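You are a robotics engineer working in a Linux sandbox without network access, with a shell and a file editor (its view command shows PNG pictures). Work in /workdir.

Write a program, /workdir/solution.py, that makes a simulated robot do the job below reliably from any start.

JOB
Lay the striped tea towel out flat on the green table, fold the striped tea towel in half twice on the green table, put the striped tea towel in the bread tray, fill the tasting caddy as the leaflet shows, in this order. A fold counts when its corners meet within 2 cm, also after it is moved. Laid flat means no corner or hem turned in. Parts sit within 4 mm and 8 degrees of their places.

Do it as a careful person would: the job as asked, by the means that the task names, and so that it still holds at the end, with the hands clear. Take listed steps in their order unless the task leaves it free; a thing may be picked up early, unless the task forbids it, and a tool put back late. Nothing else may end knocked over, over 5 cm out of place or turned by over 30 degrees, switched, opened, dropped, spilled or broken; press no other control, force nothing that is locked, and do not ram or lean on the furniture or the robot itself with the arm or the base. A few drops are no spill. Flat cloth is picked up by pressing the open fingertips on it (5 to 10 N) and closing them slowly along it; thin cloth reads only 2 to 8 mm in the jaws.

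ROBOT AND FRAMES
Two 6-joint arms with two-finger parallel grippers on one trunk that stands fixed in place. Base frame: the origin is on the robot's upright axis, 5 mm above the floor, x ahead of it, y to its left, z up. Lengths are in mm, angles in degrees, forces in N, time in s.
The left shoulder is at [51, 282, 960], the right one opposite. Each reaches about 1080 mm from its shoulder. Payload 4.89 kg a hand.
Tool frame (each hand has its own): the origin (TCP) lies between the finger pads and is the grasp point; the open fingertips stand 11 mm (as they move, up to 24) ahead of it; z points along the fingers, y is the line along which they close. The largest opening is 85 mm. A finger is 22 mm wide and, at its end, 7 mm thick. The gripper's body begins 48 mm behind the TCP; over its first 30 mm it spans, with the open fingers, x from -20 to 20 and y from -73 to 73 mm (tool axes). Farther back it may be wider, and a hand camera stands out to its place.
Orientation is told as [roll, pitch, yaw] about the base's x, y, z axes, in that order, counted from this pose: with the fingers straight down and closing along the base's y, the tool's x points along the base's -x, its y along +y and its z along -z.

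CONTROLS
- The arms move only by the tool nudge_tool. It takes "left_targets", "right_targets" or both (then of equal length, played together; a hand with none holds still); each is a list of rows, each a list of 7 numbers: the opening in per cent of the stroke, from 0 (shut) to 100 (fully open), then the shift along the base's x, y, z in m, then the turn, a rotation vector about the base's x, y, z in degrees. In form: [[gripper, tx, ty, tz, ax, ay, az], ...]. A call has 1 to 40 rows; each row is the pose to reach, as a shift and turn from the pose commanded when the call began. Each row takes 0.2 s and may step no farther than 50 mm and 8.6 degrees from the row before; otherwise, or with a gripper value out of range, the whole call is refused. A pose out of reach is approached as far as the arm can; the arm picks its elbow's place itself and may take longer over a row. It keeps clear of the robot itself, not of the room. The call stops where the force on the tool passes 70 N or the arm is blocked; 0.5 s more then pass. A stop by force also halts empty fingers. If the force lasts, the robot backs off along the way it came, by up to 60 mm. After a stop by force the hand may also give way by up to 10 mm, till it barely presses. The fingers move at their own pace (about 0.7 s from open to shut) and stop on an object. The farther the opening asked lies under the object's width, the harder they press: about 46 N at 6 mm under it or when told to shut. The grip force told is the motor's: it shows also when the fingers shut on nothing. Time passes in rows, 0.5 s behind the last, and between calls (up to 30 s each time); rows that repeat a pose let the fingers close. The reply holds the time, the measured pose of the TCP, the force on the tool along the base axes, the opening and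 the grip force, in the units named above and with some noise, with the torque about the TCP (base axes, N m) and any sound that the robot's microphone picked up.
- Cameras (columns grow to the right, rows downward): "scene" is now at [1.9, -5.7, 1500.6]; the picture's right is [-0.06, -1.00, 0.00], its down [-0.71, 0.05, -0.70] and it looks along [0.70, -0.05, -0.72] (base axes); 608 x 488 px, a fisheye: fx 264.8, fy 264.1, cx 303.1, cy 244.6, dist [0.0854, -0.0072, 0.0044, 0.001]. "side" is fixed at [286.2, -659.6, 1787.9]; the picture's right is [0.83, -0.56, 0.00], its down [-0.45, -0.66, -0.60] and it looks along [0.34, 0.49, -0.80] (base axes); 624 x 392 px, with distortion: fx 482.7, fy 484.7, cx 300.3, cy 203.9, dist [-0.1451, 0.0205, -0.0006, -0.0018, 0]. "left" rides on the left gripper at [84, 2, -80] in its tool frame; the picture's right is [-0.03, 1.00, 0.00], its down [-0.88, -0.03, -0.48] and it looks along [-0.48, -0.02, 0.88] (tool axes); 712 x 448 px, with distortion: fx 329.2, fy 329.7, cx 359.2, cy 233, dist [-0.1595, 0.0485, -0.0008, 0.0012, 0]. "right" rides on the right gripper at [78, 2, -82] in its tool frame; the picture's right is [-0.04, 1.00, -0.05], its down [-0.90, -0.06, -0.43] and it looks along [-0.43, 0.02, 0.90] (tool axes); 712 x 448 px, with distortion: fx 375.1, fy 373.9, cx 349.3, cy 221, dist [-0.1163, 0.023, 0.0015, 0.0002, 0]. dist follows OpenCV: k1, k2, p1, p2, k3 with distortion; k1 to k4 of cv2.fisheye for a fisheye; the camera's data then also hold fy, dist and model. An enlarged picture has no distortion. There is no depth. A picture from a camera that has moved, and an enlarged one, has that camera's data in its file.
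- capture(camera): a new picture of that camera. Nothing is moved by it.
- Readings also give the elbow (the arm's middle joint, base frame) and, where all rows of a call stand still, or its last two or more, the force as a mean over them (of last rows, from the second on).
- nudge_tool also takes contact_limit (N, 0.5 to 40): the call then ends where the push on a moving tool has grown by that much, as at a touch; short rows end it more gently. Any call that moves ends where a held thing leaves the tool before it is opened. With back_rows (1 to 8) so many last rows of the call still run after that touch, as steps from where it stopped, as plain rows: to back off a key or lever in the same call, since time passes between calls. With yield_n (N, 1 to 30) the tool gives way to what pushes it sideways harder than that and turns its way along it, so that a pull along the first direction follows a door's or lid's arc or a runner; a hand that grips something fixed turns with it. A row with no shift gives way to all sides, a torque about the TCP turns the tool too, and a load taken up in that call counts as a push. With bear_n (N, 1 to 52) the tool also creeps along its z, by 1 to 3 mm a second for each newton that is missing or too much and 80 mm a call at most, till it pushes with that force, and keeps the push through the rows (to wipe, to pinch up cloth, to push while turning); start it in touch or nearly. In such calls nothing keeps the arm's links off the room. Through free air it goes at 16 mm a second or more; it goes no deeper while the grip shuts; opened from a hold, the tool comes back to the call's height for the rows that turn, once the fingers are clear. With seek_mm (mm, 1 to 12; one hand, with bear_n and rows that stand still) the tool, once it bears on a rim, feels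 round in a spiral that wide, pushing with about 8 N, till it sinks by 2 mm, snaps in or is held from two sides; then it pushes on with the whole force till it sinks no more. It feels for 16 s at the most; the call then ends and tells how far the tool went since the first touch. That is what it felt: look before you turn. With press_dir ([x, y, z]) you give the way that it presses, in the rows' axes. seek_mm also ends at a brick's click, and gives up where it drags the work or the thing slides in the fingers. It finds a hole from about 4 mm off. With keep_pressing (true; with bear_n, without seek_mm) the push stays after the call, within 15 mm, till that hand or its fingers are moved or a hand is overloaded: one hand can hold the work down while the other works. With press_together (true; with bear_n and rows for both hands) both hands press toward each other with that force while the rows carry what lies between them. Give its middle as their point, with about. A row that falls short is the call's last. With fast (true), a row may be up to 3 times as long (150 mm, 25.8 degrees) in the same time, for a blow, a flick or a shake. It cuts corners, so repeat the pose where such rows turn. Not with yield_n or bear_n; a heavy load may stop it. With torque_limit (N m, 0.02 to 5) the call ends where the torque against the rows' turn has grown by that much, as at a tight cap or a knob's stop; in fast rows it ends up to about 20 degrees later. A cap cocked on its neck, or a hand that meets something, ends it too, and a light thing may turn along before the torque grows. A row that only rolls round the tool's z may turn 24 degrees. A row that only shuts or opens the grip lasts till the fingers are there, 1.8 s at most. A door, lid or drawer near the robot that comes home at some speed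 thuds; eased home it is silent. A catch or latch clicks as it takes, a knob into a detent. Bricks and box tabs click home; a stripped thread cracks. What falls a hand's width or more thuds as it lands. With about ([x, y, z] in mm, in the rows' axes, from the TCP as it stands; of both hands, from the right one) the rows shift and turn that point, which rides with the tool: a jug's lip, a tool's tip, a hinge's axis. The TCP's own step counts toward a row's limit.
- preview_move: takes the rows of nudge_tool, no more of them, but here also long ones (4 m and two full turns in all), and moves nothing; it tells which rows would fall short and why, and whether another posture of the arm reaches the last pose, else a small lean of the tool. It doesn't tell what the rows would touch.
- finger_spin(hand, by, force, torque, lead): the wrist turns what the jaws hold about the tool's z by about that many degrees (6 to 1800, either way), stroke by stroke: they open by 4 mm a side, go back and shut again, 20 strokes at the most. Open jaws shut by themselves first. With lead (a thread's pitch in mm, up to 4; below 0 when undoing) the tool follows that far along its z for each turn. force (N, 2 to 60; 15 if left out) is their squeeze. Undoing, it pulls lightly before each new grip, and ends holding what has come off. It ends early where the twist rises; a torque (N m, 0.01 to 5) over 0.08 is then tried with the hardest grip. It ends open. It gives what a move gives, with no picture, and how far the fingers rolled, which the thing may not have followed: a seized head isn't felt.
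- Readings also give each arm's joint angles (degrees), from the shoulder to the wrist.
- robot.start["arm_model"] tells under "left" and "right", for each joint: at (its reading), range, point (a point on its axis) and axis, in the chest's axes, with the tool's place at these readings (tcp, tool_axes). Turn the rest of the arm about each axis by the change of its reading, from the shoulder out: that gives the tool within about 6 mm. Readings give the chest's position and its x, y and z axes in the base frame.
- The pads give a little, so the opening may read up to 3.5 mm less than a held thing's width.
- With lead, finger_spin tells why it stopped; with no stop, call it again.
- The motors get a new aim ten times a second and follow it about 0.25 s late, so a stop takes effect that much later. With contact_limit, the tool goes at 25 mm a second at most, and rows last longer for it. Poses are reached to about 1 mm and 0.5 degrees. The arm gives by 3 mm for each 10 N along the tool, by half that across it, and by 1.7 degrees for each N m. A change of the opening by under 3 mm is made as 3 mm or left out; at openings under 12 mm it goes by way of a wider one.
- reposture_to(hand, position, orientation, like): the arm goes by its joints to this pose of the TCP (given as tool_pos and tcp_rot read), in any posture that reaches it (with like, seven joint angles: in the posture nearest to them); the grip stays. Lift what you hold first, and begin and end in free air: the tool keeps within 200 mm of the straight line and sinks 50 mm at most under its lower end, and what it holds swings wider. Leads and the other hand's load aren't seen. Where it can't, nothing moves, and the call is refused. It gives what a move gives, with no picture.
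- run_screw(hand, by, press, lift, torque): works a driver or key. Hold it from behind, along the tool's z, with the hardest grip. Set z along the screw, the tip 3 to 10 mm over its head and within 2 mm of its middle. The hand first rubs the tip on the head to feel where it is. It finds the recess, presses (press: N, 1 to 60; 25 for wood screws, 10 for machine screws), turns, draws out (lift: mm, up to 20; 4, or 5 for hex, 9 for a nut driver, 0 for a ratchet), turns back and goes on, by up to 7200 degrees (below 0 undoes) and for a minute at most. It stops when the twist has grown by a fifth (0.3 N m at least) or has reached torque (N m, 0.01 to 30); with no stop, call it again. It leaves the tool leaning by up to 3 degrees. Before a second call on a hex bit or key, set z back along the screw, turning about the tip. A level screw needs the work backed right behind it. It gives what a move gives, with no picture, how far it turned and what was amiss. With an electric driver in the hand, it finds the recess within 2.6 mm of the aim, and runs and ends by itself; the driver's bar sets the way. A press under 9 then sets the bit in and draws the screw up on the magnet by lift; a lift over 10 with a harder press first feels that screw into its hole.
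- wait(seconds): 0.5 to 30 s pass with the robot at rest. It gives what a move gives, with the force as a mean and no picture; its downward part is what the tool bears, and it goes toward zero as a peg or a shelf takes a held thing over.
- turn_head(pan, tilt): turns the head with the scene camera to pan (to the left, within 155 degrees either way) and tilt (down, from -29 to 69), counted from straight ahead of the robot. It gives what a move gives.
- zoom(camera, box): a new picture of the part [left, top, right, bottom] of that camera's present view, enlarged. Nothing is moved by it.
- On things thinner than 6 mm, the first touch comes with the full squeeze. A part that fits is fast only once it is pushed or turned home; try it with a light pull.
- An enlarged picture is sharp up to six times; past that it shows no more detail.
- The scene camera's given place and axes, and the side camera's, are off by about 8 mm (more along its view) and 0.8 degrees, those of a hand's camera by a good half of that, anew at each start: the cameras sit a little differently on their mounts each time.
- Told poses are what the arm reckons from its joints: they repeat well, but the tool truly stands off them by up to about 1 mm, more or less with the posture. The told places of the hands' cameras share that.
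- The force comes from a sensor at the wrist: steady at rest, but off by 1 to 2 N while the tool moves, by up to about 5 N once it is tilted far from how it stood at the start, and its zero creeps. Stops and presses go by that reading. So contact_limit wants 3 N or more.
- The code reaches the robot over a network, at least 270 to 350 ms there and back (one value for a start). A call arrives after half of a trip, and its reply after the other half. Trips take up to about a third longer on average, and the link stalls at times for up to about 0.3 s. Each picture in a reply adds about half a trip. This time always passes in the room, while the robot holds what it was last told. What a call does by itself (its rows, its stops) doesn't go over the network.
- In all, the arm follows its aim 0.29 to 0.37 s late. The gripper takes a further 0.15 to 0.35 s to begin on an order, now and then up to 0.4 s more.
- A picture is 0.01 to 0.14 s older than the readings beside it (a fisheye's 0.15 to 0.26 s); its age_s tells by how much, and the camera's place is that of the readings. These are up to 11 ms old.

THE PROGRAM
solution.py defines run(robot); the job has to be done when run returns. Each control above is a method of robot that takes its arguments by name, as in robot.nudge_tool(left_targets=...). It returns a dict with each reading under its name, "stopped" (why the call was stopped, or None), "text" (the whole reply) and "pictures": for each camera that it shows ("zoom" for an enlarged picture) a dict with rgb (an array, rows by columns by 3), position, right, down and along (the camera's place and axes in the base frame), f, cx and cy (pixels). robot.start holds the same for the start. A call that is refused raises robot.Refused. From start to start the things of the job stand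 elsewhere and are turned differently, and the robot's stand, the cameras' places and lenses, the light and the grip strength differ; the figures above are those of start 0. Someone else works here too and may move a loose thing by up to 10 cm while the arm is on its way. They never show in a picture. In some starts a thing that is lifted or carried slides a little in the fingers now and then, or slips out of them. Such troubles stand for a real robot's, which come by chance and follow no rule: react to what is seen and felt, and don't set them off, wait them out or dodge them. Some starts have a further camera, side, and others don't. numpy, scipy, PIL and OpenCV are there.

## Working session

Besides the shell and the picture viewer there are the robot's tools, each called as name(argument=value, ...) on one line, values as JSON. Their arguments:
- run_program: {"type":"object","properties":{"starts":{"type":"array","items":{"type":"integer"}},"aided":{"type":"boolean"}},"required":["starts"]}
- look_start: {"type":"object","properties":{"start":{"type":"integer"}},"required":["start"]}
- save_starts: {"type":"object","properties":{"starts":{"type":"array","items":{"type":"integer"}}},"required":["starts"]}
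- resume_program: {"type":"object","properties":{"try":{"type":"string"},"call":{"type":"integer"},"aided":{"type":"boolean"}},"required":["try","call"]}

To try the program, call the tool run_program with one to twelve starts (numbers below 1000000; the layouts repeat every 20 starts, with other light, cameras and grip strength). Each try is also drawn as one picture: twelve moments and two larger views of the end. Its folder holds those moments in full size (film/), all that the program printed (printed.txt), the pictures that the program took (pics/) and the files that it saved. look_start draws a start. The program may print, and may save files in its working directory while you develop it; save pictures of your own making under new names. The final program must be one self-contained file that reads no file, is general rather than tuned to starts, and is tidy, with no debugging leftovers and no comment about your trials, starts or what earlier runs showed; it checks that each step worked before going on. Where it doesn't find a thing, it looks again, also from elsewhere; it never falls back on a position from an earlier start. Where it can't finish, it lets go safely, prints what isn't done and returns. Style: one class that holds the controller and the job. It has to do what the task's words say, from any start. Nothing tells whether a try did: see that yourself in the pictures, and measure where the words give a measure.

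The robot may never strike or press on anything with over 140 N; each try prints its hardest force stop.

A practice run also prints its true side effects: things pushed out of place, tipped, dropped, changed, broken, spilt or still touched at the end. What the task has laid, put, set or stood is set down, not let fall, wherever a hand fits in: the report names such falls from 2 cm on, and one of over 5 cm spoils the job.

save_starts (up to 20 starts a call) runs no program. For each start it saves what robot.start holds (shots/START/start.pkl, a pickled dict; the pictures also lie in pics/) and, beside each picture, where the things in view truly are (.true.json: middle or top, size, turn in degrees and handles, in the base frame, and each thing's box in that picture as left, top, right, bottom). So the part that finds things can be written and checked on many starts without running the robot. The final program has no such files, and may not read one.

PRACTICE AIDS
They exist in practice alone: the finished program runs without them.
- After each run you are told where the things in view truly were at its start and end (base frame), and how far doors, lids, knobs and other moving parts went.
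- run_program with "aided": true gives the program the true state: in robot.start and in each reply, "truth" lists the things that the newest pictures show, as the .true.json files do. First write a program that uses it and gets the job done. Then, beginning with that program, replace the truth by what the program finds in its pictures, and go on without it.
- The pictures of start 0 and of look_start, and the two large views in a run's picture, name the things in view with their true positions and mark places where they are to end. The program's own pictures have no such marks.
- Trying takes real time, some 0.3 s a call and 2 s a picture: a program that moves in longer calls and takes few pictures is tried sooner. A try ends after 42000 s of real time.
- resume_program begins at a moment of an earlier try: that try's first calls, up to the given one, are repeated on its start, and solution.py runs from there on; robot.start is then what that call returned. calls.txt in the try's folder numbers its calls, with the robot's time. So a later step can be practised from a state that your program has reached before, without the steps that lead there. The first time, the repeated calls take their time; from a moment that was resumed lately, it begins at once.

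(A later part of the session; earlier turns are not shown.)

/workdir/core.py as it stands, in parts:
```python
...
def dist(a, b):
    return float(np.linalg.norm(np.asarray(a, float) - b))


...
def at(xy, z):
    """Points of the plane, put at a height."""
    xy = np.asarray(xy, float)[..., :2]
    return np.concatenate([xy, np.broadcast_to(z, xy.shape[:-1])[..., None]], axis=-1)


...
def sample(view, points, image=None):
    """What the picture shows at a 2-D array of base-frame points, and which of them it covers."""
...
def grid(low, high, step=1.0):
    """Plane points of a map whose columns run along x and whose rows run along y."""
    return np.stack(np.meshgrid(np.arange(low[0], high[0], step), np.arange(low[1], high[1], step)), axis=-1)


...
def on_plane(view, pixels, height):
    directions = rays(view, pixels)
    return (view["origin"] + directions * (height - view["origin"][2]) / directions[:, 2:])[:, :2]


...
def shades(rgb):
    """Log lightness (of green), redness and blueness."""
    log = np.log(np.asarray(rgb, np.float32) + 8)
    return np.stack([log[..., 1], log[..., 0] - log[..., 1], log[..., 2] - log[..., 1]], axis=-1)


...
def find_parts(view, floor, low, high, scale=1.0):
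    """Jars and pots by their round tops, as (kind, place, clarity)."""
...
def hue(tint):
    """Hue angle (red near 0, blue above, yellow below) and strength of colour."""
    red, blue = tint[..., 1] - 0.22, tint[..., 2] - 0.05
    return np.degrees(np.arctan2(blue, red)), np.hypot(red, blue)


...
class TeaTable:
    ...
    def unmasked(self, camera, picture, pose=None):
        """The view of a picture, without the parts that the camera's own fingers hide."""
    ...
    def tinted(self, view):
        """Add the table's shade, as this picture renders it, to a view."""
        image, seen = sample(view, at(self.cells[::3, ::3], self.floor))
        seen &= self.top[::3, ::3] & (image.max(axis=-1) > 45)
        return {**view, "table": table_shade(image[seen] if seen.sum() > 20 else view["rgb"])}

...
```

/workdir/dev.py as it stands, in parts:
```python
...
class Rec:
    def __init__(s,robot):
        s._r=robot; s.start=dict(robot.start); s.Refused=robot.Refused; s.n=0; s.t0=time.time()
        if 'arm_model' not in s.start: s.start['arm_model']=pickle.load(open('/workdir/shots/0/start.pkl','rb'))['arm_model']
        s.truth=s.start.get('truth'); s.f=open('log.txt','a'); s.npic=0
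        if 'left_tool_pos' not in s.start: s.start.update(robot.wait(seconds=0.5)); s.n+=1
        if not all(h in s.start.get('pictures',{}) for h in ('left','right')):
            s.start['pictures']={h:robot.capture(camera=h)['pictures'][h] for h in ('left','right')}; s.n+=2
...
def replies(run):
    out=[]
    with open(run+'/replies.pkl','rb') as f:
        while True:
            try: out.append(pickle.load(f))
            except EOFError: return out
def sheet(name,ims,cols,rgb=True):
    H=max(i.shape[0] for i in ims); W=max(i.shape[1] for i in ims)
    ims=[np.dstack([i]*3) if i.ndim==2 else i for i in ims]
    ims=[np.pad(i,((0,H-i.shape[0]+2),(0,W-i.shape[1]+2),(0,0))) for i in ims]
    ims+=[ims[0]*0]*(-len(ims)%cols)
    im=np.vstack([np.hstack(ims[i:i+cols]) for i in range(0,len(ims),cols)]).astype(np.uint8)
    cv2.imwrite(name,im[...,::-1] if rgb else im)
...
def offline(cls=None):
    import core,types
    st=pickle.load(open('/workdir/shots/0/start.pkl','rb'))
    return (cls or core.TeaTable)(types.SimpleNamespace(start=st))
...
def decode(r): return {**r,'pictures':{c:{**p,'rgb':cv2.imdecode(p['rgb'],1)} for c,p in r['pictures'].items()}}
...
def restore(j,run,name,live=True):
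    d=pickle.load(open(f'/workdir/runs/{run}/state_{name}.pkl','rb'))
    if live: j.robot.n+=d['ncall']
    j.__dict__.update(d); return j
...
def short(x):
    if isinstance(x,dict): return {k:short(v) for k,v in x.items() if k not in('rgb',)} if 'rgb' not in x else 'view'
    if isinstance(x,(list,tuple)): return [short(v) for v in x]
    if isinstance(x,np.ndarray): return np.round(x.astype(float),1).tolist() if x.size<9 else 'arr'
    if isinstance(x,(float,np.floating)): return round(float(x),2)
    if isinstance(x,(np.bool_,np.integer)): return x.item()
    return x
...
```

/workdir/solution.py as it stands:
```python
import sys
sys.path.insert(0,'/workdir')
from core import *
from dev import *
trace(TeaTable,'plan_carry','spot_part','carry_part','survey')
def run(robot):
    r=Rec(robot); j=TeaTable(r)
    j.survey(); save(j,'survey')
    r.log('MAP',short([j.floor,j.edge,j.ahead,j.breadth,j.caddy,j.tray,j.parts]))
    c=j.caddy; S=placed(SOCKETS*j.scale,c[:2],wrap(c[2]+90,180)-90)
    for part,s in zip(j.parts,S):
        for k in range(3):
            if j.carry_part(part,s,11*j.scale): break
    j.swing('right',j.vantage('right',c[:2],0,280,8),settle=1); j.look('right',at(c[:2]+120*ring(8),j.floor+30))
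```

```bash
cd /workdir && cat src/n_survey.py
```

```text
    # ------------------------------------------------------------ the table

    def tinted(self, view):
        """Add the table's shade, as this picture renders it, to a view."""
        image, seen = sample(view, at(self.cells[::3, ::3], self.floor))
        seen &= self.top[::3, ::3] & (image.max(axis=-1) > 45)
        return {**view, "table": table_shade(image[seen] if seen.sum() > 20 else view["rgb"])}

    def find_table(self, view):
        """The green top as a mask over the map's cells, and its near edge, from a view of all of it."""
        image, seen = sample(view, at(self.cells, self.floor))
        image = cv2.GaussianBlur(image, (0, 0), 1.5)
        shade = shades(image)
        seen = shrink(seen, 4) & (shade[..., 2] < np.median(shade[seen][:, 2]) + 0.05)
        tint = shade - table_shade(image[seen])
        pieces = blobs(shrink(seen & (np.hypot(tint[..., 1], tint[..., 2]) < 0.065) & (tint[..., 0] > -0.35), 3), 9000)
        if not pieces:
            return False
        box = cv2.boxPoints(cv2.minAreaRect(np.vstack([outline(grow(piece, 3)) for piece in pieces])))
        self.top = cv2.fillConvexPoly(np.zeros(seen.shape, np.uint8), box.astype(np.int32), 1) > 0
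        corners = self.cells[0, 0] + CELL * box
        right, left = sorted(sorted(corners, key=lambda p: p[0])[:2], key=lambda p: p[1])
        self.edge, self.ahead, self.breadth = (left + right) / 2, bearing(left - right) - 90, dist(left, right)
        return self.breadth > 500

    def spot(self, depth, left):
        """The point that lies so far behind the table's near edge and to the left of its middle."""
        return placed([depth, left], self.edge, self.ahead)

    def on_table(self, points):
        """The inverse of spot."""
        return placed(np.asarray(points)[..., :2] - self.edge, 0.0, -self.ahead)

    def cell_of(self, points):
        """Index of the map's cells at some points."""
        index = np.rint((np.asarray(points)[..., :2] - self.cells[0, 0]) / CELL).astype(int)
        index = np.clip(index, 0, np.array(self.top.shape[::-1]) - 1)
        return index[..., 1], index[..., 0]

    def vantage(self, hand, target, yaw, height, back=0.0, off=12.0):
        """A waypoint whose camera, at a height, sees a target so many degrees off the vertical."""
        while True:
            axes = attitude(yaw, -back, yaw)
            camera = at(target - height * np.tan(np.radians(off)) * heading(yaw), self.floor + height)
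            position = camera - axes @ self.arm[hand]["camera"] + 12 * UP
            if self.slack(hand, position, axes) > 8:
                return position, axes, 85.0
            if abs(wrap(yaw - self.outward(hand, target))) < 50 and back > -20:
                back, off = back - 3, off + 2
            else:
                target = target - 10 * heading(self.outward(hand, target))

    def survey(self):
        """Find the table, calibrate the hands' cameras over it and map what stands on it."""
        self.travel({hand: self.rest(hand) for hand in HANDS})
        for pan, tilt in ((0, 42), (8, 36), (-8, 48)):
            self.robot.turn_head(pan=pan, tilt=tilt)
            if self.find_table(self.look("scene", at([(520, 700), (520, -640), (1300, 0)], self.floor))):
                break
        else:
            raise Trouble("the green table was not found")
        side = self.breadth / 2
        tour = [((200, 150, 0, 400, 5), (200, 150 - side, 0, 400, 5)),
                ((270, 60, -90, 380, 5), (270, 100 - side, 90, 360, 0)),
                ((300, 180, -45, 300, -10), (130, 160 - side, 20, 300, 0)),
                ((280, side - 190, 70, 400, 5), (280, 170 - side, -80, 360, 0)),
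                ((370, 170, 0, 340, 8), (390, 160 - side, 0, 320, 8)),
                ((270, side - 180, -90, 400, 8), (270, 260 - side, 80, 360, 5))]
        shots, poses = [], []
        for stop in tour:
            self.travel({hand: self.vantage(hand, self.spot(depth, left), self.ahead + yaw, height, back)
                         for hand, (depth, left, yaw, height, back) in zip(HANDS, stop)}, settle=2)
            shots += [(hand, self.robot.capture(camera=hand)["pictures"][hand]) for hand in HANDS]
            poses += [(*self.pose(hand), self.gap(hand)) for hand in HANDS]
        mounts, marks = calibrate(shots, self.floor)
        if len(marks) < 50:
            raise Trouble("the cameras show too little to be calibrated")
        self.mount.update(mounts)
        self.floor = np.percentile(marks[:, 2], 4) - 0.5
        self.map_table([self.tinted(self.unmasked(*shot, pose)) for shot, pose in zip(shots, poses)])

    def bare_cells(self, views, points):
        """Where any of the views sees the bare table, and where any of them sees at all."""
        bare, covered = np.zeros((2, *points.shape[:2]), bool)
        for view in views:
            image, seen = sample(view, at(points, self.floor), cv2.GaussianBlur(view["rgb"], (0, 0), 0.7))
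            bare |= seen & is_table(shades(image) - view["table"])
            covered |= seen
        return bare, covered

    def map_table(self, views):
        """Fix the table's edges, the leaflet, the tray, the caddy and the parts from calibrated views."""
        over = [view for view in views if self.on_table(view["origin"])[0] > 70]
        bare = blobs(grow(shrink(self.bare_cells(over, self.cells)[0] & grow(self.top, 25), 3), 3))[0]
        depth, left = self.on_table(self.cells[bare]).T
        strips = np.arange(left.min() + 30, left.max() - 30, 20)
        front = [self.spot(depth[abs(left - s) < 10].min(), s) for s in strips]
        dx, dy, *point = cv2.fitLine(np.float32(front), cv2.DIST_L1, 0, 0.01, 0.001)[:, 0].astype(float)
        self.edge, self.ahead = np.array(point), wrap(bearing([dx, dy]) - 90, 180)
        depth, left = self.on_table(self.cells[bare]).T
        far, (right_end, left_end) = np.percentile(depth, 99.8), np.percentile(left, [0.2, 99.8])
        self.edge, self.breadth = self.spot(0, (left_end + right_end) / 2), left_end - right_end
        depth, left = np.moveaxis(self.on_table(self.cells), -1, 0)
        self.top = (depth > 0) & (depth < far) & (abs(left) < self.breadth / 2)
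        self.map_leaflet(self.top & ~self.bare_cells(views, self.cells)[0], depth > far - 60)
        self.touch_table(bare)
        low, high = self.cells[self.top].min(axis=0) - 30, self.cells[self.top].max(axis=0) + 30
        caddies = [c for c in (find_caddy(view, self.floor, low, high) for view in views)
                   if c is not None and not self.leaflet[self.cell_of(c[:2])]]
        trays = [t for t in (find_tray(view, self.floor, low, high) for view in views) if t is not None]
        if not caddies or not trays:
            raise Trouble("the caddy or the tray was not found")
        self.caddy = min(caddies, key=lambda c: sum(dist(c[:2], other[:2]) for other in caddies))
        self.tray = min(trays, key=lambda t: sum(dist(t[0], other[0]) for other in trays))
        self.scale = float(np.median([caddy[3] for caddy in caddies]))
        self.note_parts(views)

    def map_leaflet(self, taken, rear):
        """The height of the leaflet, which leans back from its foot at the rear of the table."""
        self.leaflet = np.zeros(taken.shape)
        for piece in blobs(shrink(taken | ~self.top, 16) & self.top, 1500):
            if (piece & rear).sum() > 1000:
                depth, left = self.on_table(self.cells[grow(piece, 16) & self.top]).T
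                strips = np.arange(left.min() + 40, left.max() - 40, 10)
                foot = np.float32([(s, depth[abs(left - s) < 5].min()) for s in strips])
                dx, dy, x, y = cv2.fitLine(foot, cv2.DIST_L1, 0, 0.01, 0.001)[:, 0]
                span = left.min() - 15, left.max() + 15
                depth, left = np.moveaxis(self.on_table(self.cells), -1, 0)
                behind = depth - y - (left - x) * dy / dx
                self.leaflet = np.clip(12 + 2.2 * behind, 0, 320) * (behind > 0) * (left > span[0]) * (left < span[1])
                return

    def touch_table(self, bare):
        """Feel the table's height with shut fingers, at a bare place."""
        room = ndimage.distance_transform_edt(bare & self.top)
        room[np.linalg.norm(self.cells - self.arm["left"]["base"][:2], axis=-1) > 860] = 0
        place = self.cells[np.unravel_index(room.argmax(), room.shape)]
        self.travel({"left": self.fingertips(place, 12, attitude(), 0.0), "right": self.rest("right")}, settle=2)
        idle = self.force("left")[2]
        if not self.move({"left": [self.fingertips(place, -10, attitude(), 0.0)]}, speed=8, contact_limit=4):
            self.floor = self.pose("left")[0][2] - tip_reach(0) + 0.05 * (self.force("left")[2] - idle)
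        self.travel({"left": self.rest("left")})

    def sightings(self, views, low, high):
        """The parts that some views show standing on the green table, the clearest first."""
        groups = []
        for view in views:
            for kind, place, clarity in find_parts(view, self.floor, low, high, self.scale):
                if self.top[self.cell_of(place)] and not self.leaflet[self.cell_of(place)]:
                    group = next((g for g in groups if g[0][0] == kind and dist(g[0][1], place) < 8), None)
                    if group is None:
                        groups.append([(kind, place, clarity)])
                    else:
                        group.append((kind, place, clarity))
        parts = []
        for group in sorted(groups, key=lambda g: -sum(clarity ** 6 for _, _, clarity in g)):
            place = np.median([place for _, place, _ in group], axis=0)
            if max(clarity for _, _, clarity in group) > 0.8 and all(dist(place, p["place"]) > 33 for p in parts):
                parts.append({"kind": group[0][0], "place": place})
        return parts

    def note_parts(self, views):
        """Bring the list of parts up to date with what the views show."""
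        low, high = self.cells[self.top].min(axis=0) - 30, self.cells[self.top].max(axis=0) + 30
        seen = self.sightings(views, low, high)
        for old in self.parts:
            gone = self.bare_cells(views, old["place"] + grid((-8, -8), (9, 9), 4))[0].mean() > 0.5
            if not gone and all(dist(old["place"], part["place"]) > 30 for part in seen):
                seen.append(old)
        self.parts = [part for kind in PART_HEIGHT
                      for part in [p for p in seen if p["kind"] == kind][:3 if kind == "pot" else 1]]

    def covers(self, middle, angle, length, width):
        """The map's cells under a rectangle."""
        return np.all(abs(placed(self.cells - middle, 0.0, -angle)) < [length / 2, width / 2], axis=-1)

    def relief(self, parts, tray=True):
        """Heights of what stands on the table; the neighbouring tables count as full."""
        depth, left = np.moveaxis(self.on_table(self.cells), -1, 0)
        beside = abs(left) - self.breadth / 2
        heights = np.maximum(self.leaflet, (beside > 15) * np.where(depth > 190, 170.0, 33.0 * (depth > 0)))
        if tray:
            heights[self.covers(*self.tray)] = TRAY_HEIGHT + 4
        heights[self.covers(self.caddy[:2], self.caddy[2], 177 * self.scale, 130 * self.scale)] = 25
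        for part in parts:
            heights[np.linalg.norm(self.cells - part["place"], axis=-1) < 18.5 * self.scale] = 54 + part.get("foot", 0)
        return heights

    def room_map(self, heights):
        """For each of the LEVELS, the distance from each cell to anything that reaches above that level."""
        return np.array([CELL * cv2.distanceTransform((heights <= level).astype(np.uint8), cv2.DIST_L2, 5)
                         .clip(0, 400) for level in LEVELS])

    def clearance(self, room, balls):
        """The least sideways distance from some balls to what stands around them."""
        bottom = balls[:, 2] - 0.75 * balls[:, 3] - self.floor
        level = np.clip(np.searchsorted(LEVELS, bottom) - 1, 0, len(LEVELS) - 1)
        return float((room[(level, *self.cell_of(balls))] - balls[:, 3]).min())
```

```bash
cd /workdir; ls runs | tail -5; grep -n ">>\|MAP" runs/007_start38/log.txt | cut -c1-260; echo; grep -n "orange" runs/007_start27/log.txt | cut -c1-260
```

```text
006_start13
006_start19
007_start27
007_start28
007_start38
26:>> survey [] = None cpu 19.5
28:MAP [747.3, [573.6, 78.3], 1.06, 898.28, [830.2, -253.2, 120.6, 1.1], [[831.4, 306.2], 49.9, 254.27, 207.81], [{'kind': 'pot', 'place': [933.3, -217.9]}, {'kind': 'pot', 'place': [976.8, -131.8]}, {'kind': 'pot', 'place': [1052.0, -334.0]}, {'kind': 'red', 
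31:>> spot_part ['right', {'kind': 'pot', 'place': [934.2, -217.5]}, 130] = 1.06 cpu 0.2
32:>> plan_carry [{'kind': 'pot', 'place': [934.2, -217.5]}, [825.4, -186.9], 11.75, 0.0] = ['right', 'arr', 'arr'] cpu 0.1
35:>> spot_part ['right', {'kind': 'pot', 'place': [934.2, -217.5]}, 15] = None cpu 0.1
36:>> carry_part [{'kind': 'pot', 'place': [934.2, -217.5]}, [825.4, -186.9], 11.75] = False cpu 0.3
39:>> spot_part ['right', {'kind': 'pot', 'place': [983.3, -304.2]}, 130] = 99.58 cpu 0.2
40:>> plan_carry [{'kind': 'pot', 'place': [983.3, -304.2]}, [825.4, -186.9], 11.75, 0.0] = ['right', 'arr', 'arr'] cpu 0.1
43:>> spot_part ['right', {'kind': 'pot', 'place': [983.9, -304.2]}, 15] = 0.6 cpu 0.1
50:>> carry_part [{'kind': 'pot', 'place': [825.4, -186.9], 'foot': 11.75}, [825.4, -186.9], 11.75] = True cpu 0.4
53:>> spot_part ['right', {'kind': 'pot', 'place': [977.2, -131.5]}, 130] = 0.5 cpu 0.2
54:>> plan_carry [{'kind': 'pot', 'place': [977.2, -131.5]}, [855.7, -238.0], 11.75, 0.0] = ['right', 'arr', 'arr'] cpu 0.2
57:>> spot_part ['right', {'kind': 'pot', 'place': [977.3, -131.5]}, 15] = 0.09 cpu 0.1
64:>> carry_part [{'kind': 'pot', 'place': [855.7, -238.0], 'foot': 11.75}, [855.7, -238.0], 11.75] = True cpu 0.5
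67:>> spot_part ['right', {'kind': 'pot', 'place': [1052.1, -334.0]}, 130] = 0.13 cpu 0.2
68:>> plan_carry [{'kind': 'pot', 'place': [1052.1, -334.0]}, [886.0, -289.1], 11.75, 0.0] = ['right', 'arr', 'arr'] cpu 0.2
71:>> spot_part ['right', {'kind': 'pot', 'place': [1052.9, -334.1]}, 15] = 0.75 cpu 0.1
78:>> carry_part [{'kind': 'pot', 'place': [886.0, -289.1], 'foot': 11.75}, [886.0, -289.1], 11.75] = True cpu 0.4
81:>> spot_part ['right', {'kind': 'red', 'place': [769.1, -78.6]}, 130] = 0.09 cpu 0.2
82:>> plan_carry [{'kind': 'red', 'place': [769.1, -78.6]}, [774.3, -217.2], 11.75, 0.0] = ['right', 'arr', 'arr'] cpu 0.1
85:>> spot_part ['right', {'kind': 'red', 'place': [769.3, -78.1]}, 15] = 0.54 cpu 0.1
92:>> carry_part [{'kind': 'red', 'place': [774.3, -217.2], 'foot': 11.75}, [774.3, -217.2], 11.75] = True cpu 0.3
95:>> spot_part ['right', {'kind': 'orange', 'place': [648.8, -250.4]}, 130] = 0.8 cpu 0.2
96:>> plan_carry [{'kind': 'orange', 'place': [648.8, -250.4]}, [804.6, -268.3], 11.75, 0.0] = ['right', 'arr', 'arr'] cpu 0.2
99:>> spot_part ['right', {'kind': 'orange', 'place': [648.8, -250.4]}, 15] = None cpu 0.1
100:>> carry_part [{'kind': 'orange', 'place': [648.8, -250.4]}, [804.6, -268.3], 11.75] = False cpu 0.4
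103:>> spot_part ['right', {'kind': 'orange', 'place': [648.8, -250.7]}, 130] = 0.24 cpu 0.2
104:>> plan_carry [{'kind': 'orange', 'place': [648.8, -250.7]}, [804.6, -268.3], 11.75, 0.0] = ['right', 'arr', 'arr'] cpu 0.2
107:>> spot_part ['right', {'kind': 'orange', 'place': [648.8, -250.7]}, 15] = None cpu 0.0
108:>> carry_part [{'kind': 'orange', 'place': [648.8, -250.7]}, [804.6, -268.3], 11.75] = False cpu 0.5
111:>> spot_part ['right', {'kind': 'orange', 'place': [648.7, -250.5]}, 130] = 0.16 cpu 0.2
112:>> plan_carry [{'kind': 'orange', 'place': [648.7, -250.5]}, [804.6, -268.3], 11.75, 0.0] = ['right', 'arr', 'arr'] cpu 0.2
115:>> spot_part ['right', {'kind': 'orange', 'place': [648.7, -250.5]}, 15] = None cpu 0.1
116:>> carry_part [{'kind': 'orange', 'place': [648.7, -250.5]}, [804.6, -268.3], 11.75] = False cpu 0.5
119:>> spot_part ['right', {'kind': 'purple', 'place': [633.5, -329.3]}, 130] = 0.54 cpu 0.2
120:>> plan_carry [{'kind': 'purple', 'place': [633.5, -329.3]}, [834.9, -319.4], 11.75, 0.0] = ['right', 'arr', 'arr'] cpu 0.1
123:>> spot_part ['right', {'kind': 'purple', 'place': [633.7, -329.3]}, 15] = 0.22 cpu 0.1
130:>> carry_part [{'kind': 'purple', 'place': [834.9, -319.4], 'foot': 11.75}, [834.9, -319.4], 11.75] = True cpu 0.3

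28:MAP [730.55, [600.9, -42.0], -5.26, 898.56, [822.2, -388.4, 114.3, 1.0], [[857.0, 142.2], 3.58, 282.45, 193.62], [{'kind': 'pot', 'place': [920.3, -248.5]}, {'kind': 'pot', 'place': [922.9, -353.5]}, {'kind': 'pot', 'place': [690.0, -204.0]}, {'kind': 'red'
87:>> spot_part ['right', {'kind': 'orange', 'place': [983.3, -451.9]}, 130] = 0.8 cpu 0.2
88:>> plan_carry [{'kind': 'orange', 'place': [983.3, -451.9]}, [797.7, -399.5], 10.63, 0.0] = ['right', 'arr', 'arr'] cpu 0.2
91:>> spot_part ['right', {'kind': 'orange', 'place': [986.3, -452.8]}, 15] = 3.18 cpu 0.1
99:>> carry_part [{'kind': 'orange', 'place': [986.3, -452.8], 'foot': 0}, [797.7, -399.5], 10.63] = False cpu 0.4
102:>> spot_part ['right', {'kind': 'orange', 'place': [986.3, -452.8], 'foot': 0}, 130] = None cpu 0.2
105:>> spot_part ['right', {'kind': 'orange', 'place': [986.3, -452.8], 'foot': 0}, 130] = None cpu 0.2
108:>> spot_part ['right', {'kind': 'orange', 'place': [986.3, -452.8], 'foot': 0}, 130] = None cpu 0.2
109:>> carry_part [{'kind': 'orange', 'place': [986.3, -452.8], 'foot': 0}, [797.7, -399.5], 10.63] = False cpu 0.5
112:>> spot_part ['right', {'kind': 'orange', 'place': [986.3, -452.8], 'foot': 0}, 130] = None cpu 0.2
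115:>> spot_part ['right', {'kind': 'orange', 'place': [986.3, -452.8], 'foot': 0}, 130] = None cpu 0.2
118:>> spot_part ['right', {'kind': 'orange', 'place': [986.3, -452.8], 'foot': 0}, 130] = None cpu 0.2
119:>> carry_part [{'kind': 'orange', 'place': [986.3, -452.8], 'foot': 0}, [797.7, -399.5], 10.63] = False cpu 0.5
```

```bash
cd /workdir && sed -n 84,102p runs/007_start27/log.txt | cut -c1-230; sed -n 96,99p runs/007_start38/log.txt | cut -c1-100; cat m.py; ls runs/007_start27 runs/007_start27/pics | head -70 | tr '\n' ' '
```

```text
>> carry_part [{'kind': 'red', 'place': [775.6, -350.5], 'foot': 10.63}, [775.6, -350.5], 10.63] = True cpu 0.3
#66 nudge_tool t=158.7 real=194 R[9] [978.2, -445.2, 938.3] [0, -10, -2] F[-0.7, -0.3, -0.3] g85.2 
#67 capture t=None real=194 right pic22 TRUE [[891, -66, 741], [789, -95, 732], [660, -137, 732], [789, -89, 774]] open 0.19 top 779.0
>> spot_part ['right', {'kind': 'orange', 'place': [983.3, -451.9]}, 130] = 0.8 cpu 0.2
>> plan_carry [{'kind': 'orange', 'place': [983.3, -451.9]}, [797.7, -399.5], 10.63, 0.0] = ['right', 'arr', 'arr'] cpu 0.2
#68 nudge_tool t=164.7 real=199 R[20] [982.1, -449.3, 812.7] [0, 18, 109] F[-1.5, -0.1, -0.5] g49.2 
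#69 capture t=None real=201 right pic23 TRUE [[891, -66, 741], [789, -95, 732], [660, -137, 732], [789, -89, 774]] open 0.19 top 779.0
>> spot_part ['right', {'kind': 'orange', 'place': [986.3, -452.8]}, 15] = 3.18 cpu 0.1
#70 nudge_tool t=168.1 real=203 R[6] [985.0, -450.3, 771.2] [0, 18, 109] F[-1.3, -0.1, -1.0] g49.2 {'contact_limit': 6}
#71 nudge_tool t=170.9 real=206 R[3] [985.0, -450.2, 771.4] [0, 18, 109] F[-1.6, -0.3, 2.5] g34.4 
#72 nudge_tool t=174.0 real=210 R[36] [941.9, -440.9, 855.2] [0, 18, 64] F[-1.1, 0.0, -1.7] g34.4  TXT right hand out of reach, approached as far as the arm can: row 10 (row 10: joint 3 at its end (1 is at the shoulder); short by 
#73 nudge_tool t=175.7 real=213 R[7] [942.4, -445.5, 855.4] [0, 18, 64] F[-1.4, 0.0, -1.9] g34.4  TXT right hand out of reach, approached as far as the arm can: row 3 (row 3: joint 3 at its end (1 is at the shoulder); short by 19.
#74 nudge_tool t=177.8 real=216 R[34] [945.9, -445.6, 844.4] [-1, 18, 64] F[-1.6, 0.1, -1.4] g34.4 {'contact_limit': 5} TXT right hand out of reach, approached as far as the arm can: row 5 (row 5: joint 3 at its end (1 is at the s
#75 nudge_tool t=179.6 real=218 R[2] [945.9, -445.6, 844.4] [-1, 18, 64] F[-1.7, 0.1, -0.8] g43.6 
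#76 nudge_tool t=181.1 real=220 R[3] [943.9, -445.8, 864.5] [-1, 18, 64] F[-1.7, -0.3, -1.3] g43.6  TXT right hand out of reach, approached as far as the arm can: row 2 (row 2: joint 3 at its end (1 is at the shoulder); short by 2
>> carry_part [{'kind': 'orange', 'place': [986.3, -452.8], 'foot': 0}, [797.7, -399.5], 10.63] = False cpu 0.4
#77 nudge_tool t=184.8 real=223 R[13] [980.5, -445.7, 938.5] [0, -10, -2] F[-0.3, -0.1, -0.3] g85.2 
#78 capture t=None real=224 right pic24 TRUE [[891, -66, 741], [789, -95, 732], [660, -137, 732], [789, -89, 774]] open 0.19 top 779.0
>> spot_part ['right', {'kind': 'orange', 'place': [986.3, -452.8], 'foot': 0}, 130] = None cpu 0.2
>> plan_carry [{'kind': 'orange', 'place': [648.8, -250.4]}, [804.6, -268.3], 11.75, 0.0] = ['right'
#72 nudge_tool t=160.4 real=195 R[5] [648.6, -250.7, 834.2] [0, 0, 7] F[-0.5, 1.0, 0.5] g52.8 
#73 capture t=None real=196 right pic25 TRUE [[897, 78, 748], [808, 113, 748], [634, 13, 748], [756,
>> spot_part ['right', {'kind': 'orange', 'place': [648.8, -250.4]}, 15] = None cpu 0.1
#!/usr/bin/env python3
# montage: m.py out cols height files...
import sys,cv2,numpy as np
out,cols,H=sys.argv[1],int(sys.argv[2]),int(sys.argv[3])
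ims=[]
for f in sys.argv[4:]:
    im=cv2.imread(f); 
    if im is None: continue
    im=cv2.resize(im,(int(im.shape[1]*H/im.shape[0]),H),interpolation=cv2.INTER_AREA if H<im.shape[0] else cv2.INTER_CUBIC)
    p=f.split('/'); cv2.putText(im,(p[1][:14]+' ' if p[0]=='runs' else '')+p[-1][:-4],(3,13),0,.45,(255,0,255),1); ims.append(im)
rows=[np.hstack(ims[i:i+cols]) for i in range(0,len(ims),cols)]
W=max(r.shape[1] for r in rows)
cv2.imwrite(out,np.vstack([np.pad(r,((0,0),(0,W-r.shape[1]),(0,0))) for r in rows]))
runs/007_start27: calls.txt film film.png log.txt pics printed.txt replies.pkl solution.py state_survey.pkl  runs/007_start27/pics: 000_left.json 000_left.png 000_right.json 000_right.png 000_scene.json 000_scene.png 000_side.json 000_side.png 003_scene.json 003_scene.png 004_zoom.json 004_zoom.png 007_left.json 007_left.png 008_right.json 008_right.png 011_left.json 011_left.png 012_right.json 012_right.png 015_left.json 015_left.png 016_right.json 016_right.png 019_left.json 019_left.png 020_right.json 020_right.png 022_left.json 022_left.png 024_right.json 024_right.png 027_left.json 027_left.png 028_right.json 028_right.png 036_right.json 036_right.png 038_right.json 038_right.png 049_right.json 049_right.png 052_right.json 052_right.png 063_right.json 063_right.png 065_right.json 065_right.png 076_right.json 076_right.png 078_right.json 078_right.png 088_right.json 088_right.png 091_right.json 091_right.png 102_right.json 102_right.png 
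```

```bash
cd /workdir && python3 - <<'E'
from dev import *
R=replies('runs/007_start27')
for k in (67,68,71,72):
    n,kw,r=R[k-1]
    print(k,n,r.get('right_joint angles'), r['text'][:0])
print([l for l in R[71][2]['text'].split('\n') if 'reach' in l])
import pickle
st=pickle.load(open('shots/0/start.pkl','rb'))
print(st['arm_model']['right'])
R38=replies('runs/007_start38'); R28=replies('runs/007_start28')
ims=[decode(R38[72][2])['pictures']['right']['rgb'],decode(R38[28][2])['pictures']['right']['rgb'] if R38[28][0]=='capture' else decode(R38[72][2])['pictures']['right']['rgb'],decode(R[68][2])['pictures']['right']['rgb'],decode(R[77][2])['pictures']['right']['rgb']]
sheet('v/a.png',ims,2)
E
```

```text
67 capture None 
68 nudge_tool [-6.0, 71.5, 0.0, 28.0, 107.3, 106.0, -116.1] 
71 nudge_tool [-5.9, 74.6, 0.0, 27.9, 110.3, 106.4, -116.1] 
72 nudge_tool [-5.5, 79.2, 0.0, 2.6, 75.6, 106.8, -68.5] 
['right hand out of reach, approached as far as the arm can: row 10 (row 10: joint 3 at its end (1 is at the shoulder); short by 5.0 mm and 8.0 degrees)']
{'at': [-55.02, -17.12, 0.0, 121.63, 104.47, 90.0, -55.07], 'range': [[-170.0, 170.0], [-95.0, 112.0], [0.0, 0.0], [2.0, 164.0], [-66.0, 273.0], [-170.0, 170.0], [-175.0, 175.0]], 'point': [[60.0, -420.0, 0.0], [173.1, -340.9, 0.0], [173.1, -340.9, 0.0], [-6.0, -313.5, 406.2], [211.6, -624.4, 308.0], [315.6, -551.6, 308.0], [372.9, -633.5, 207.9]], 'axis': [[0.0, 0.0, 1.0], [0.8193, 0.5733, 0.0], [0.0, 0.0, 0.0], [0.8193, 0.5733, 0.0], [-0.8193, -0.5733, 0.0], [-0.5733, 0.8193, 0.0006], [-0.0004, 0.0004, -1.0]], 'slides': [False, False, False, False, False, False, False], 'tcp': [372.9, -633.4, 65.9], 'tool_axes': [[-1.0, -0.0009, 0.0004], [-0.0009, 1.0, 0.0004], [-0.0004, 0.0004, -1.0]]}
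```

View /workdir/v/a.png

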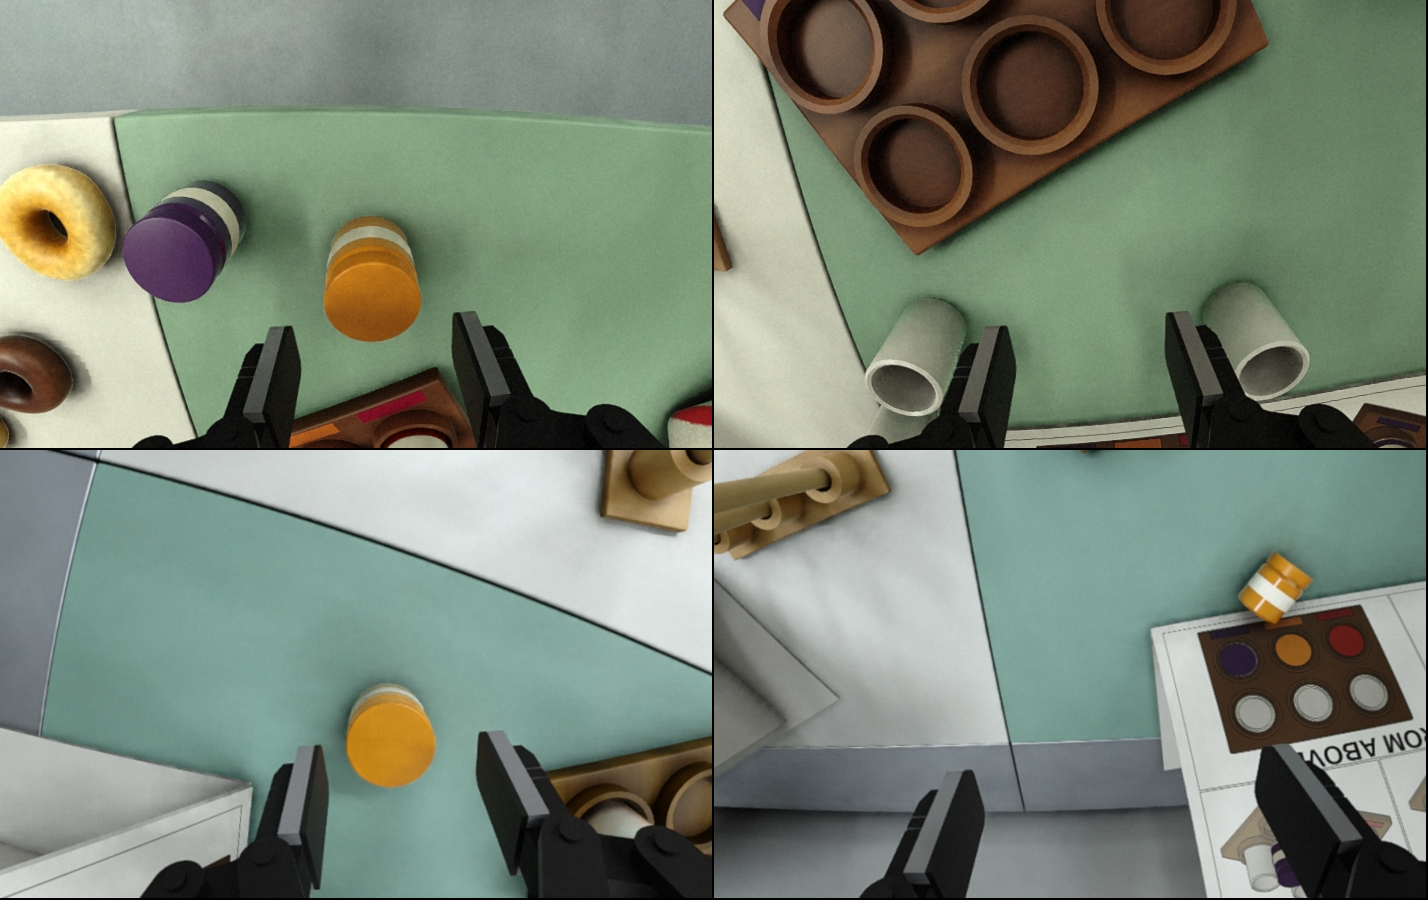

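```bash
cd /workdir && cat > t7.py <<'E'
from dev import *
from core import *
import core
def views(run):
    j=restore(offline(),run,'survey',False); out=[]
    for k,(n,kw,r) in enumerate(replies('runs/'+run)):
        if n=='nudge_tool': j.state.update(r)
        if n=='capture' and k>=j.ncall:
            h=kw['camera']; out.append((k+1,j.tinted(j.unmasked(h,decode(r)['pictures'][h])),r['truth']))
    return j,out
for run in ('007_start38','007_start28','007_start27'):
    j,V=views(run)
    for k,v,T in V:
        o=[t for t in T if 'marmalade' in t['name']]
        if not o: continue
        p=np.array(o[0].get('middle') or o[0].get('top'))[:2]
        if v['origin'][2]-j.floor>220 or dist(on_plane(v,v['centre'],j.floor+40)[0],p)>30: continue
        img,seen=sample(v,at(grid(p-60,p+60),j.floor+45*j.scale))
        t=shades(img)-v['table']
        print(run,k,short(find_parts(v,j.floor,p-60,p+60,j.scale)),t[55:65,55:65].mean((0,1)).round(2),t[50:70,50:70].std((0,1)).round(2),img[60,60],short(hue(t[55:65,55:65].mean((0,1)))))
E
python3 t7.py
```

```text
Traceback (most recent call last):
  File "/workdir/t7.py", line 16, in <module>
    p=np.array(o[0].get('middle') or o[0].get('top'))[:2]
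      ~~~~~~~~~~~~~~~~~~~~~~~~~~~~~~~~~~~~~~~~~~~~~~~^^^^
IndexError: too many indices for array: array is 0-dimensional, but 1 were indexed
```

```bash
cd /workdir && python3 -c "
import json,glob
T=json.load(open(glob.glob('shots/0/**/000_scene.true.json',recursive=True)[0]))
T=T if isinstance(T,list) else T.get('things',T)
for t in T:
    if any(w in t['name'] for w in ('marm','towel','tray','caddy')): print(str(t)[:700])
"
```

```text
{'name': 'striped tea towel', 'centre': [772.0, 56.0, 761.0], 'corners': [[715.0, -33.0, 736.0], [887.0, 49.0, 736.0], [824.0, 114.0, 765.0], [674.0, 41.0, 758.0]], 'top_z': 819.0, 'own_corners': [[882.0, 35.0, 736.0], [822.0, 92.0, 739.0], [730.0, -36.0, 736.0], [674.0, 41.0, 758.0]], 'lies_open': 0.15, 'box': [257, 217, 296, 257]}
{'name': 'bread tray', 'top': [768.0, 340.0, 740.0], 'size': [192.0, 258.0], 'yaw': -126.0}
{'name': 'marmalade jar', 'centre': [652.0, -214.0, 757.0], 'size': [37.0, 37.0, 43.0], 'yaw': -177.0, 'tilt': 0, 'foot_top_z': [735.0, 778.0], 'box': [338, 248, 349, 263]}
{'name': 'bread tray', 'centre': [768.0, 340.0, 750.0], 'size': [202.0, 268.0, 30.0], 'yaw': -126.0, 'tilt': 0, 'foot_top_z': [735.0, 765.0], 'box': [164, 213, 242, 275]}
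```

```bash
cd /workdir && sed -i "s/o\[0\].get('middle') or o\[0\].get('top')/o[0]['centre']/" t7.py && python3 t7.py
```

```text
007_start38 73 [['orange', [649.0, -250.8], 1.0]] [-0.53  0.7  -1.01] [0.11 0.03 0.09] [149  87  20] [-65.54, 1.17]
007_start38 77 [['orange', [649.0, -250.8], 1.0]] [-0.52  0.7  -1.  ] [0.11 0.03 0.09] [156  90  21] [-65.48, 1.16]
007_start38 81 [] [-0.53  0.7  -1.  ] [0.11 0.03 0.09] [159  93  23] [-65.15, 1.15]
007_start28 69 [] [-0.68  0.81 -1.93] [0.1  0.02 0.24] [141  65   1] [-73.34, 2.07]
007_start28 73 [] [-0.68  0.81 -1.96] [0.09 0.02 0.24] [145  68   2] [-73.49, 2.09]
007_start28 77 [] [-0.68  0.82 -1.91] [0.1  0.02 0.23] [137  64   2] [-73.09, 2.05]
007_start27 69 [['orange', [986.7, -453.2], 1.0]] [-0.14  0.6  -1.28] [0.02 0.01 0.1 ] [199 135  28] [-73.95, 1.38]
```

```bash
cd /workdir && ls runs | tr '\n' ' '; cat runs/004_start*/solution.py | head -70; sed -n 1,200p exp.py | grep -n "def " 
```

```text
002_start0 003_start0 004_start12 004_start14 004_start15 005_start21 005_start24 005_start25 005_start26 005_start27 005_start28 005_start29 005_start31 005_start34 005_start35 005_start37 005_start38 006_start10 006_start13 006_start19 007_start27 007_start28 007_start38 import sys,os
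sys.path.insert(0,'/workdir')
from lib0 import *
def run(robot):
    t0=time.time()
    b=B(robot); b.truth=robot.start['truth']
    zt=[t for t in b.truth if 'jar' in t['name']][0]['foot_top_z'][0]
    robot.turn_head(pan=0,tilt=35)
    sc=b.pic('scene')
    T=b.towel(); c=np.array(T['own_corners'][2]); m=np.array(T['centre'])
    d=(m-c)[:2]; d/=np.linalg.norm(d); p=c[:2]+d*18
    b.move({'left':([p[0],p[1],zt+150],rpy(0,0,0),40),'right':([500,-450,1000],rpy(0,0,0),100)})
    pinch(b,'left',p,zt,rpy(0,0,0))
    b.pic('left')
    b.move({'left':([700,m[1],zt+520],None,0),'right':([700,m[1]-330,zt+250],rpy(0,0,90)@R0@rpy(0,-62,0),100)})
    for k in range(2):
        zoomat(b,'scene',sc,[700,m[1],zt+280],270); print(b.towel()['own_corners'])
        b.pic('right'); print(b.towel()['own_corners'])
        if k==0: b.move({'left':(None,rpy(0,0,-90),0)})
    print(time.strftime('%X',time.localtime(t0)),time.strftime('%X'))
import sys,os
sys.path.insert(0,'/workdir')
from lib0 import *
def run(robot):
    t0=time.time()
    b=B(robot); b.truth=robot.start['truth']
    zt=[t for t in b.truth if 'jar' in t['name']][0]['foot_top_z'][0]
    robot.turn_head(pan=0,tilt=35)
    sc=b.pic('scene')
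    T=b.towel(); c=np.array(T['own_corners'][2]); m=np.array(T['centre'])
    d=(m-c)[:2]; d/=np.linalg.norm(d); p=c[:2]+d*18
    b.move({'left':([p[0],p[1],zt+150],rpy(0,0,0),40),'right':([500,-450,1000],rpy(0,0,0),100)})
    pinch(b,'left',p,zt,rpy(0,0,0))
    b.pic('left')
    b.move({'left':([700,m[1],zt+520],None,0),'right':([700,m[1]-330,zt+250],rpy(0,0,90)@R0@rpy(0,-62,0),100)})
    for k in range(2):
        zoomat(b,'scene',sc,[700,m[1],zt+280],270); print(b.towel()['own_corners'])
        b.pic('right'); print(b.towel()['own_corners'])
        if k==0: b.move({'left':(None,rpy(0,0,-90),0)})
    print(time.strftime('%X',time.localtime(t0)),time.strftime('%X'))
import sys,os
sys.path.insert(0,'/workdir')
from lib0 import *
def run(robot):
    t0=time.time()
    b=B(robot); b.truth=robot.start['truth']
    zt=[t for t in b.truth if 'jar' in t['name']][0]['foot_top_z'][0]
    robot.turn_head(pan=0,tilt=35)
    sc=b.pic('scene')
    T=b.towel(); c=np.array(T['own_corners'][2]); m=np.array(T['centre'])
    d=(m-c)[:2]; d/=np.linalg.norm(d); p=c[:2]+d*18
    b.move({'left':([p[0],p[1],zt+150],rpy(0,0,0),40),'right':([500,-450,1000],rpy(0,0,0),100)})
    pinch(b,'left',p,zt,rpy(0,0,0))
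    b.pic('left')
    b.move({'left':([700,m[1],zt+520],None,0),'right':([700,m[1]-330,zt+250],rpy(0,0,90)@R0@rpy(0,-62,0),100)})
    for k in range(2):
        zoomat(b,'scene',sc,[700,m[1],zt+280],270); print(b.towel()['own_corners'])
        b.pic('right'); print(b.towel()['own_corners'])
        if k==0: b.move({'left':(None,rpy(0,0,-90),0)})
    print(time.strftime('%X',time.localtime(t0)),time.strftime('%X'))
4:    def __init__(s,robot):
8:    def C(s): return np.array(s.robot.thing('towel')[0]['own_corners'])
9:    def zoomat(s,P,rad):
12:    def tip(s,h,xy,z,yaw=0,lean=None,op=None):
18:    def pinch(s,G,op=40,n=7,rows=8):
23:    def park(s,*hs): s.move({h:[(s.aim[h][0]+UP*80,None,None),(np.array([560,SIDE[h]*450,1050.]),attitude(),None)] for h in hs})
24:    def top(s,y,x=760):
```

```bash
cd /workdir && python3 m.py v/a.png 6 300 $(ls runs/004_start1{2,4,5}/pics/*zoom.png | head -6) $(ls runs/006_start1{0,3,9}/pics/*zoom.png | head -12); sed -n 12,23p exp.py
```

```text
    def tip(s,h,xy,z,yaw=0,lean=None,op=None):
        """fingertip pose, leaning about the closing line as needed"""
        for l in ([lean] if lean is not None else range(0,61,5)):
            R=attitude(yaw,l,yaw); p=at(xy,s.zt+z)-23.5*R[:,2]+UP*11*abs(np.sin(np.radians(l)))
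            if s.slack(h,p,R)>15: break
        return (p,R,op)
    def pinch(s,G,op=40,n=7,rows=8):
        W={h:s.tip(h,g[0],0,*g[1:],op=op) for h,g in G.items()}
        idle={h:[(None,None,None)] for h in HANDS if h not in G}
        s.move({h:[(p+UP*90,R,op),(p+UP*12,R,op)] for h,(p,R,_) in W.items()})
        s.play({h:[(*s.aim[h],op)]*6+[(*s.aim[h],op*(1-k/rows)) for k in range(1,rows+1)]+[(*s.aim[h],0)] for h in G},bear_n=n)
    def park(s,*hs): s.move({h:[(s.aim[h][0]+UP*80,None,None),(np.array([560,SIDE[h]*450,1050.]),attitude(),None)] for h in hs})
```

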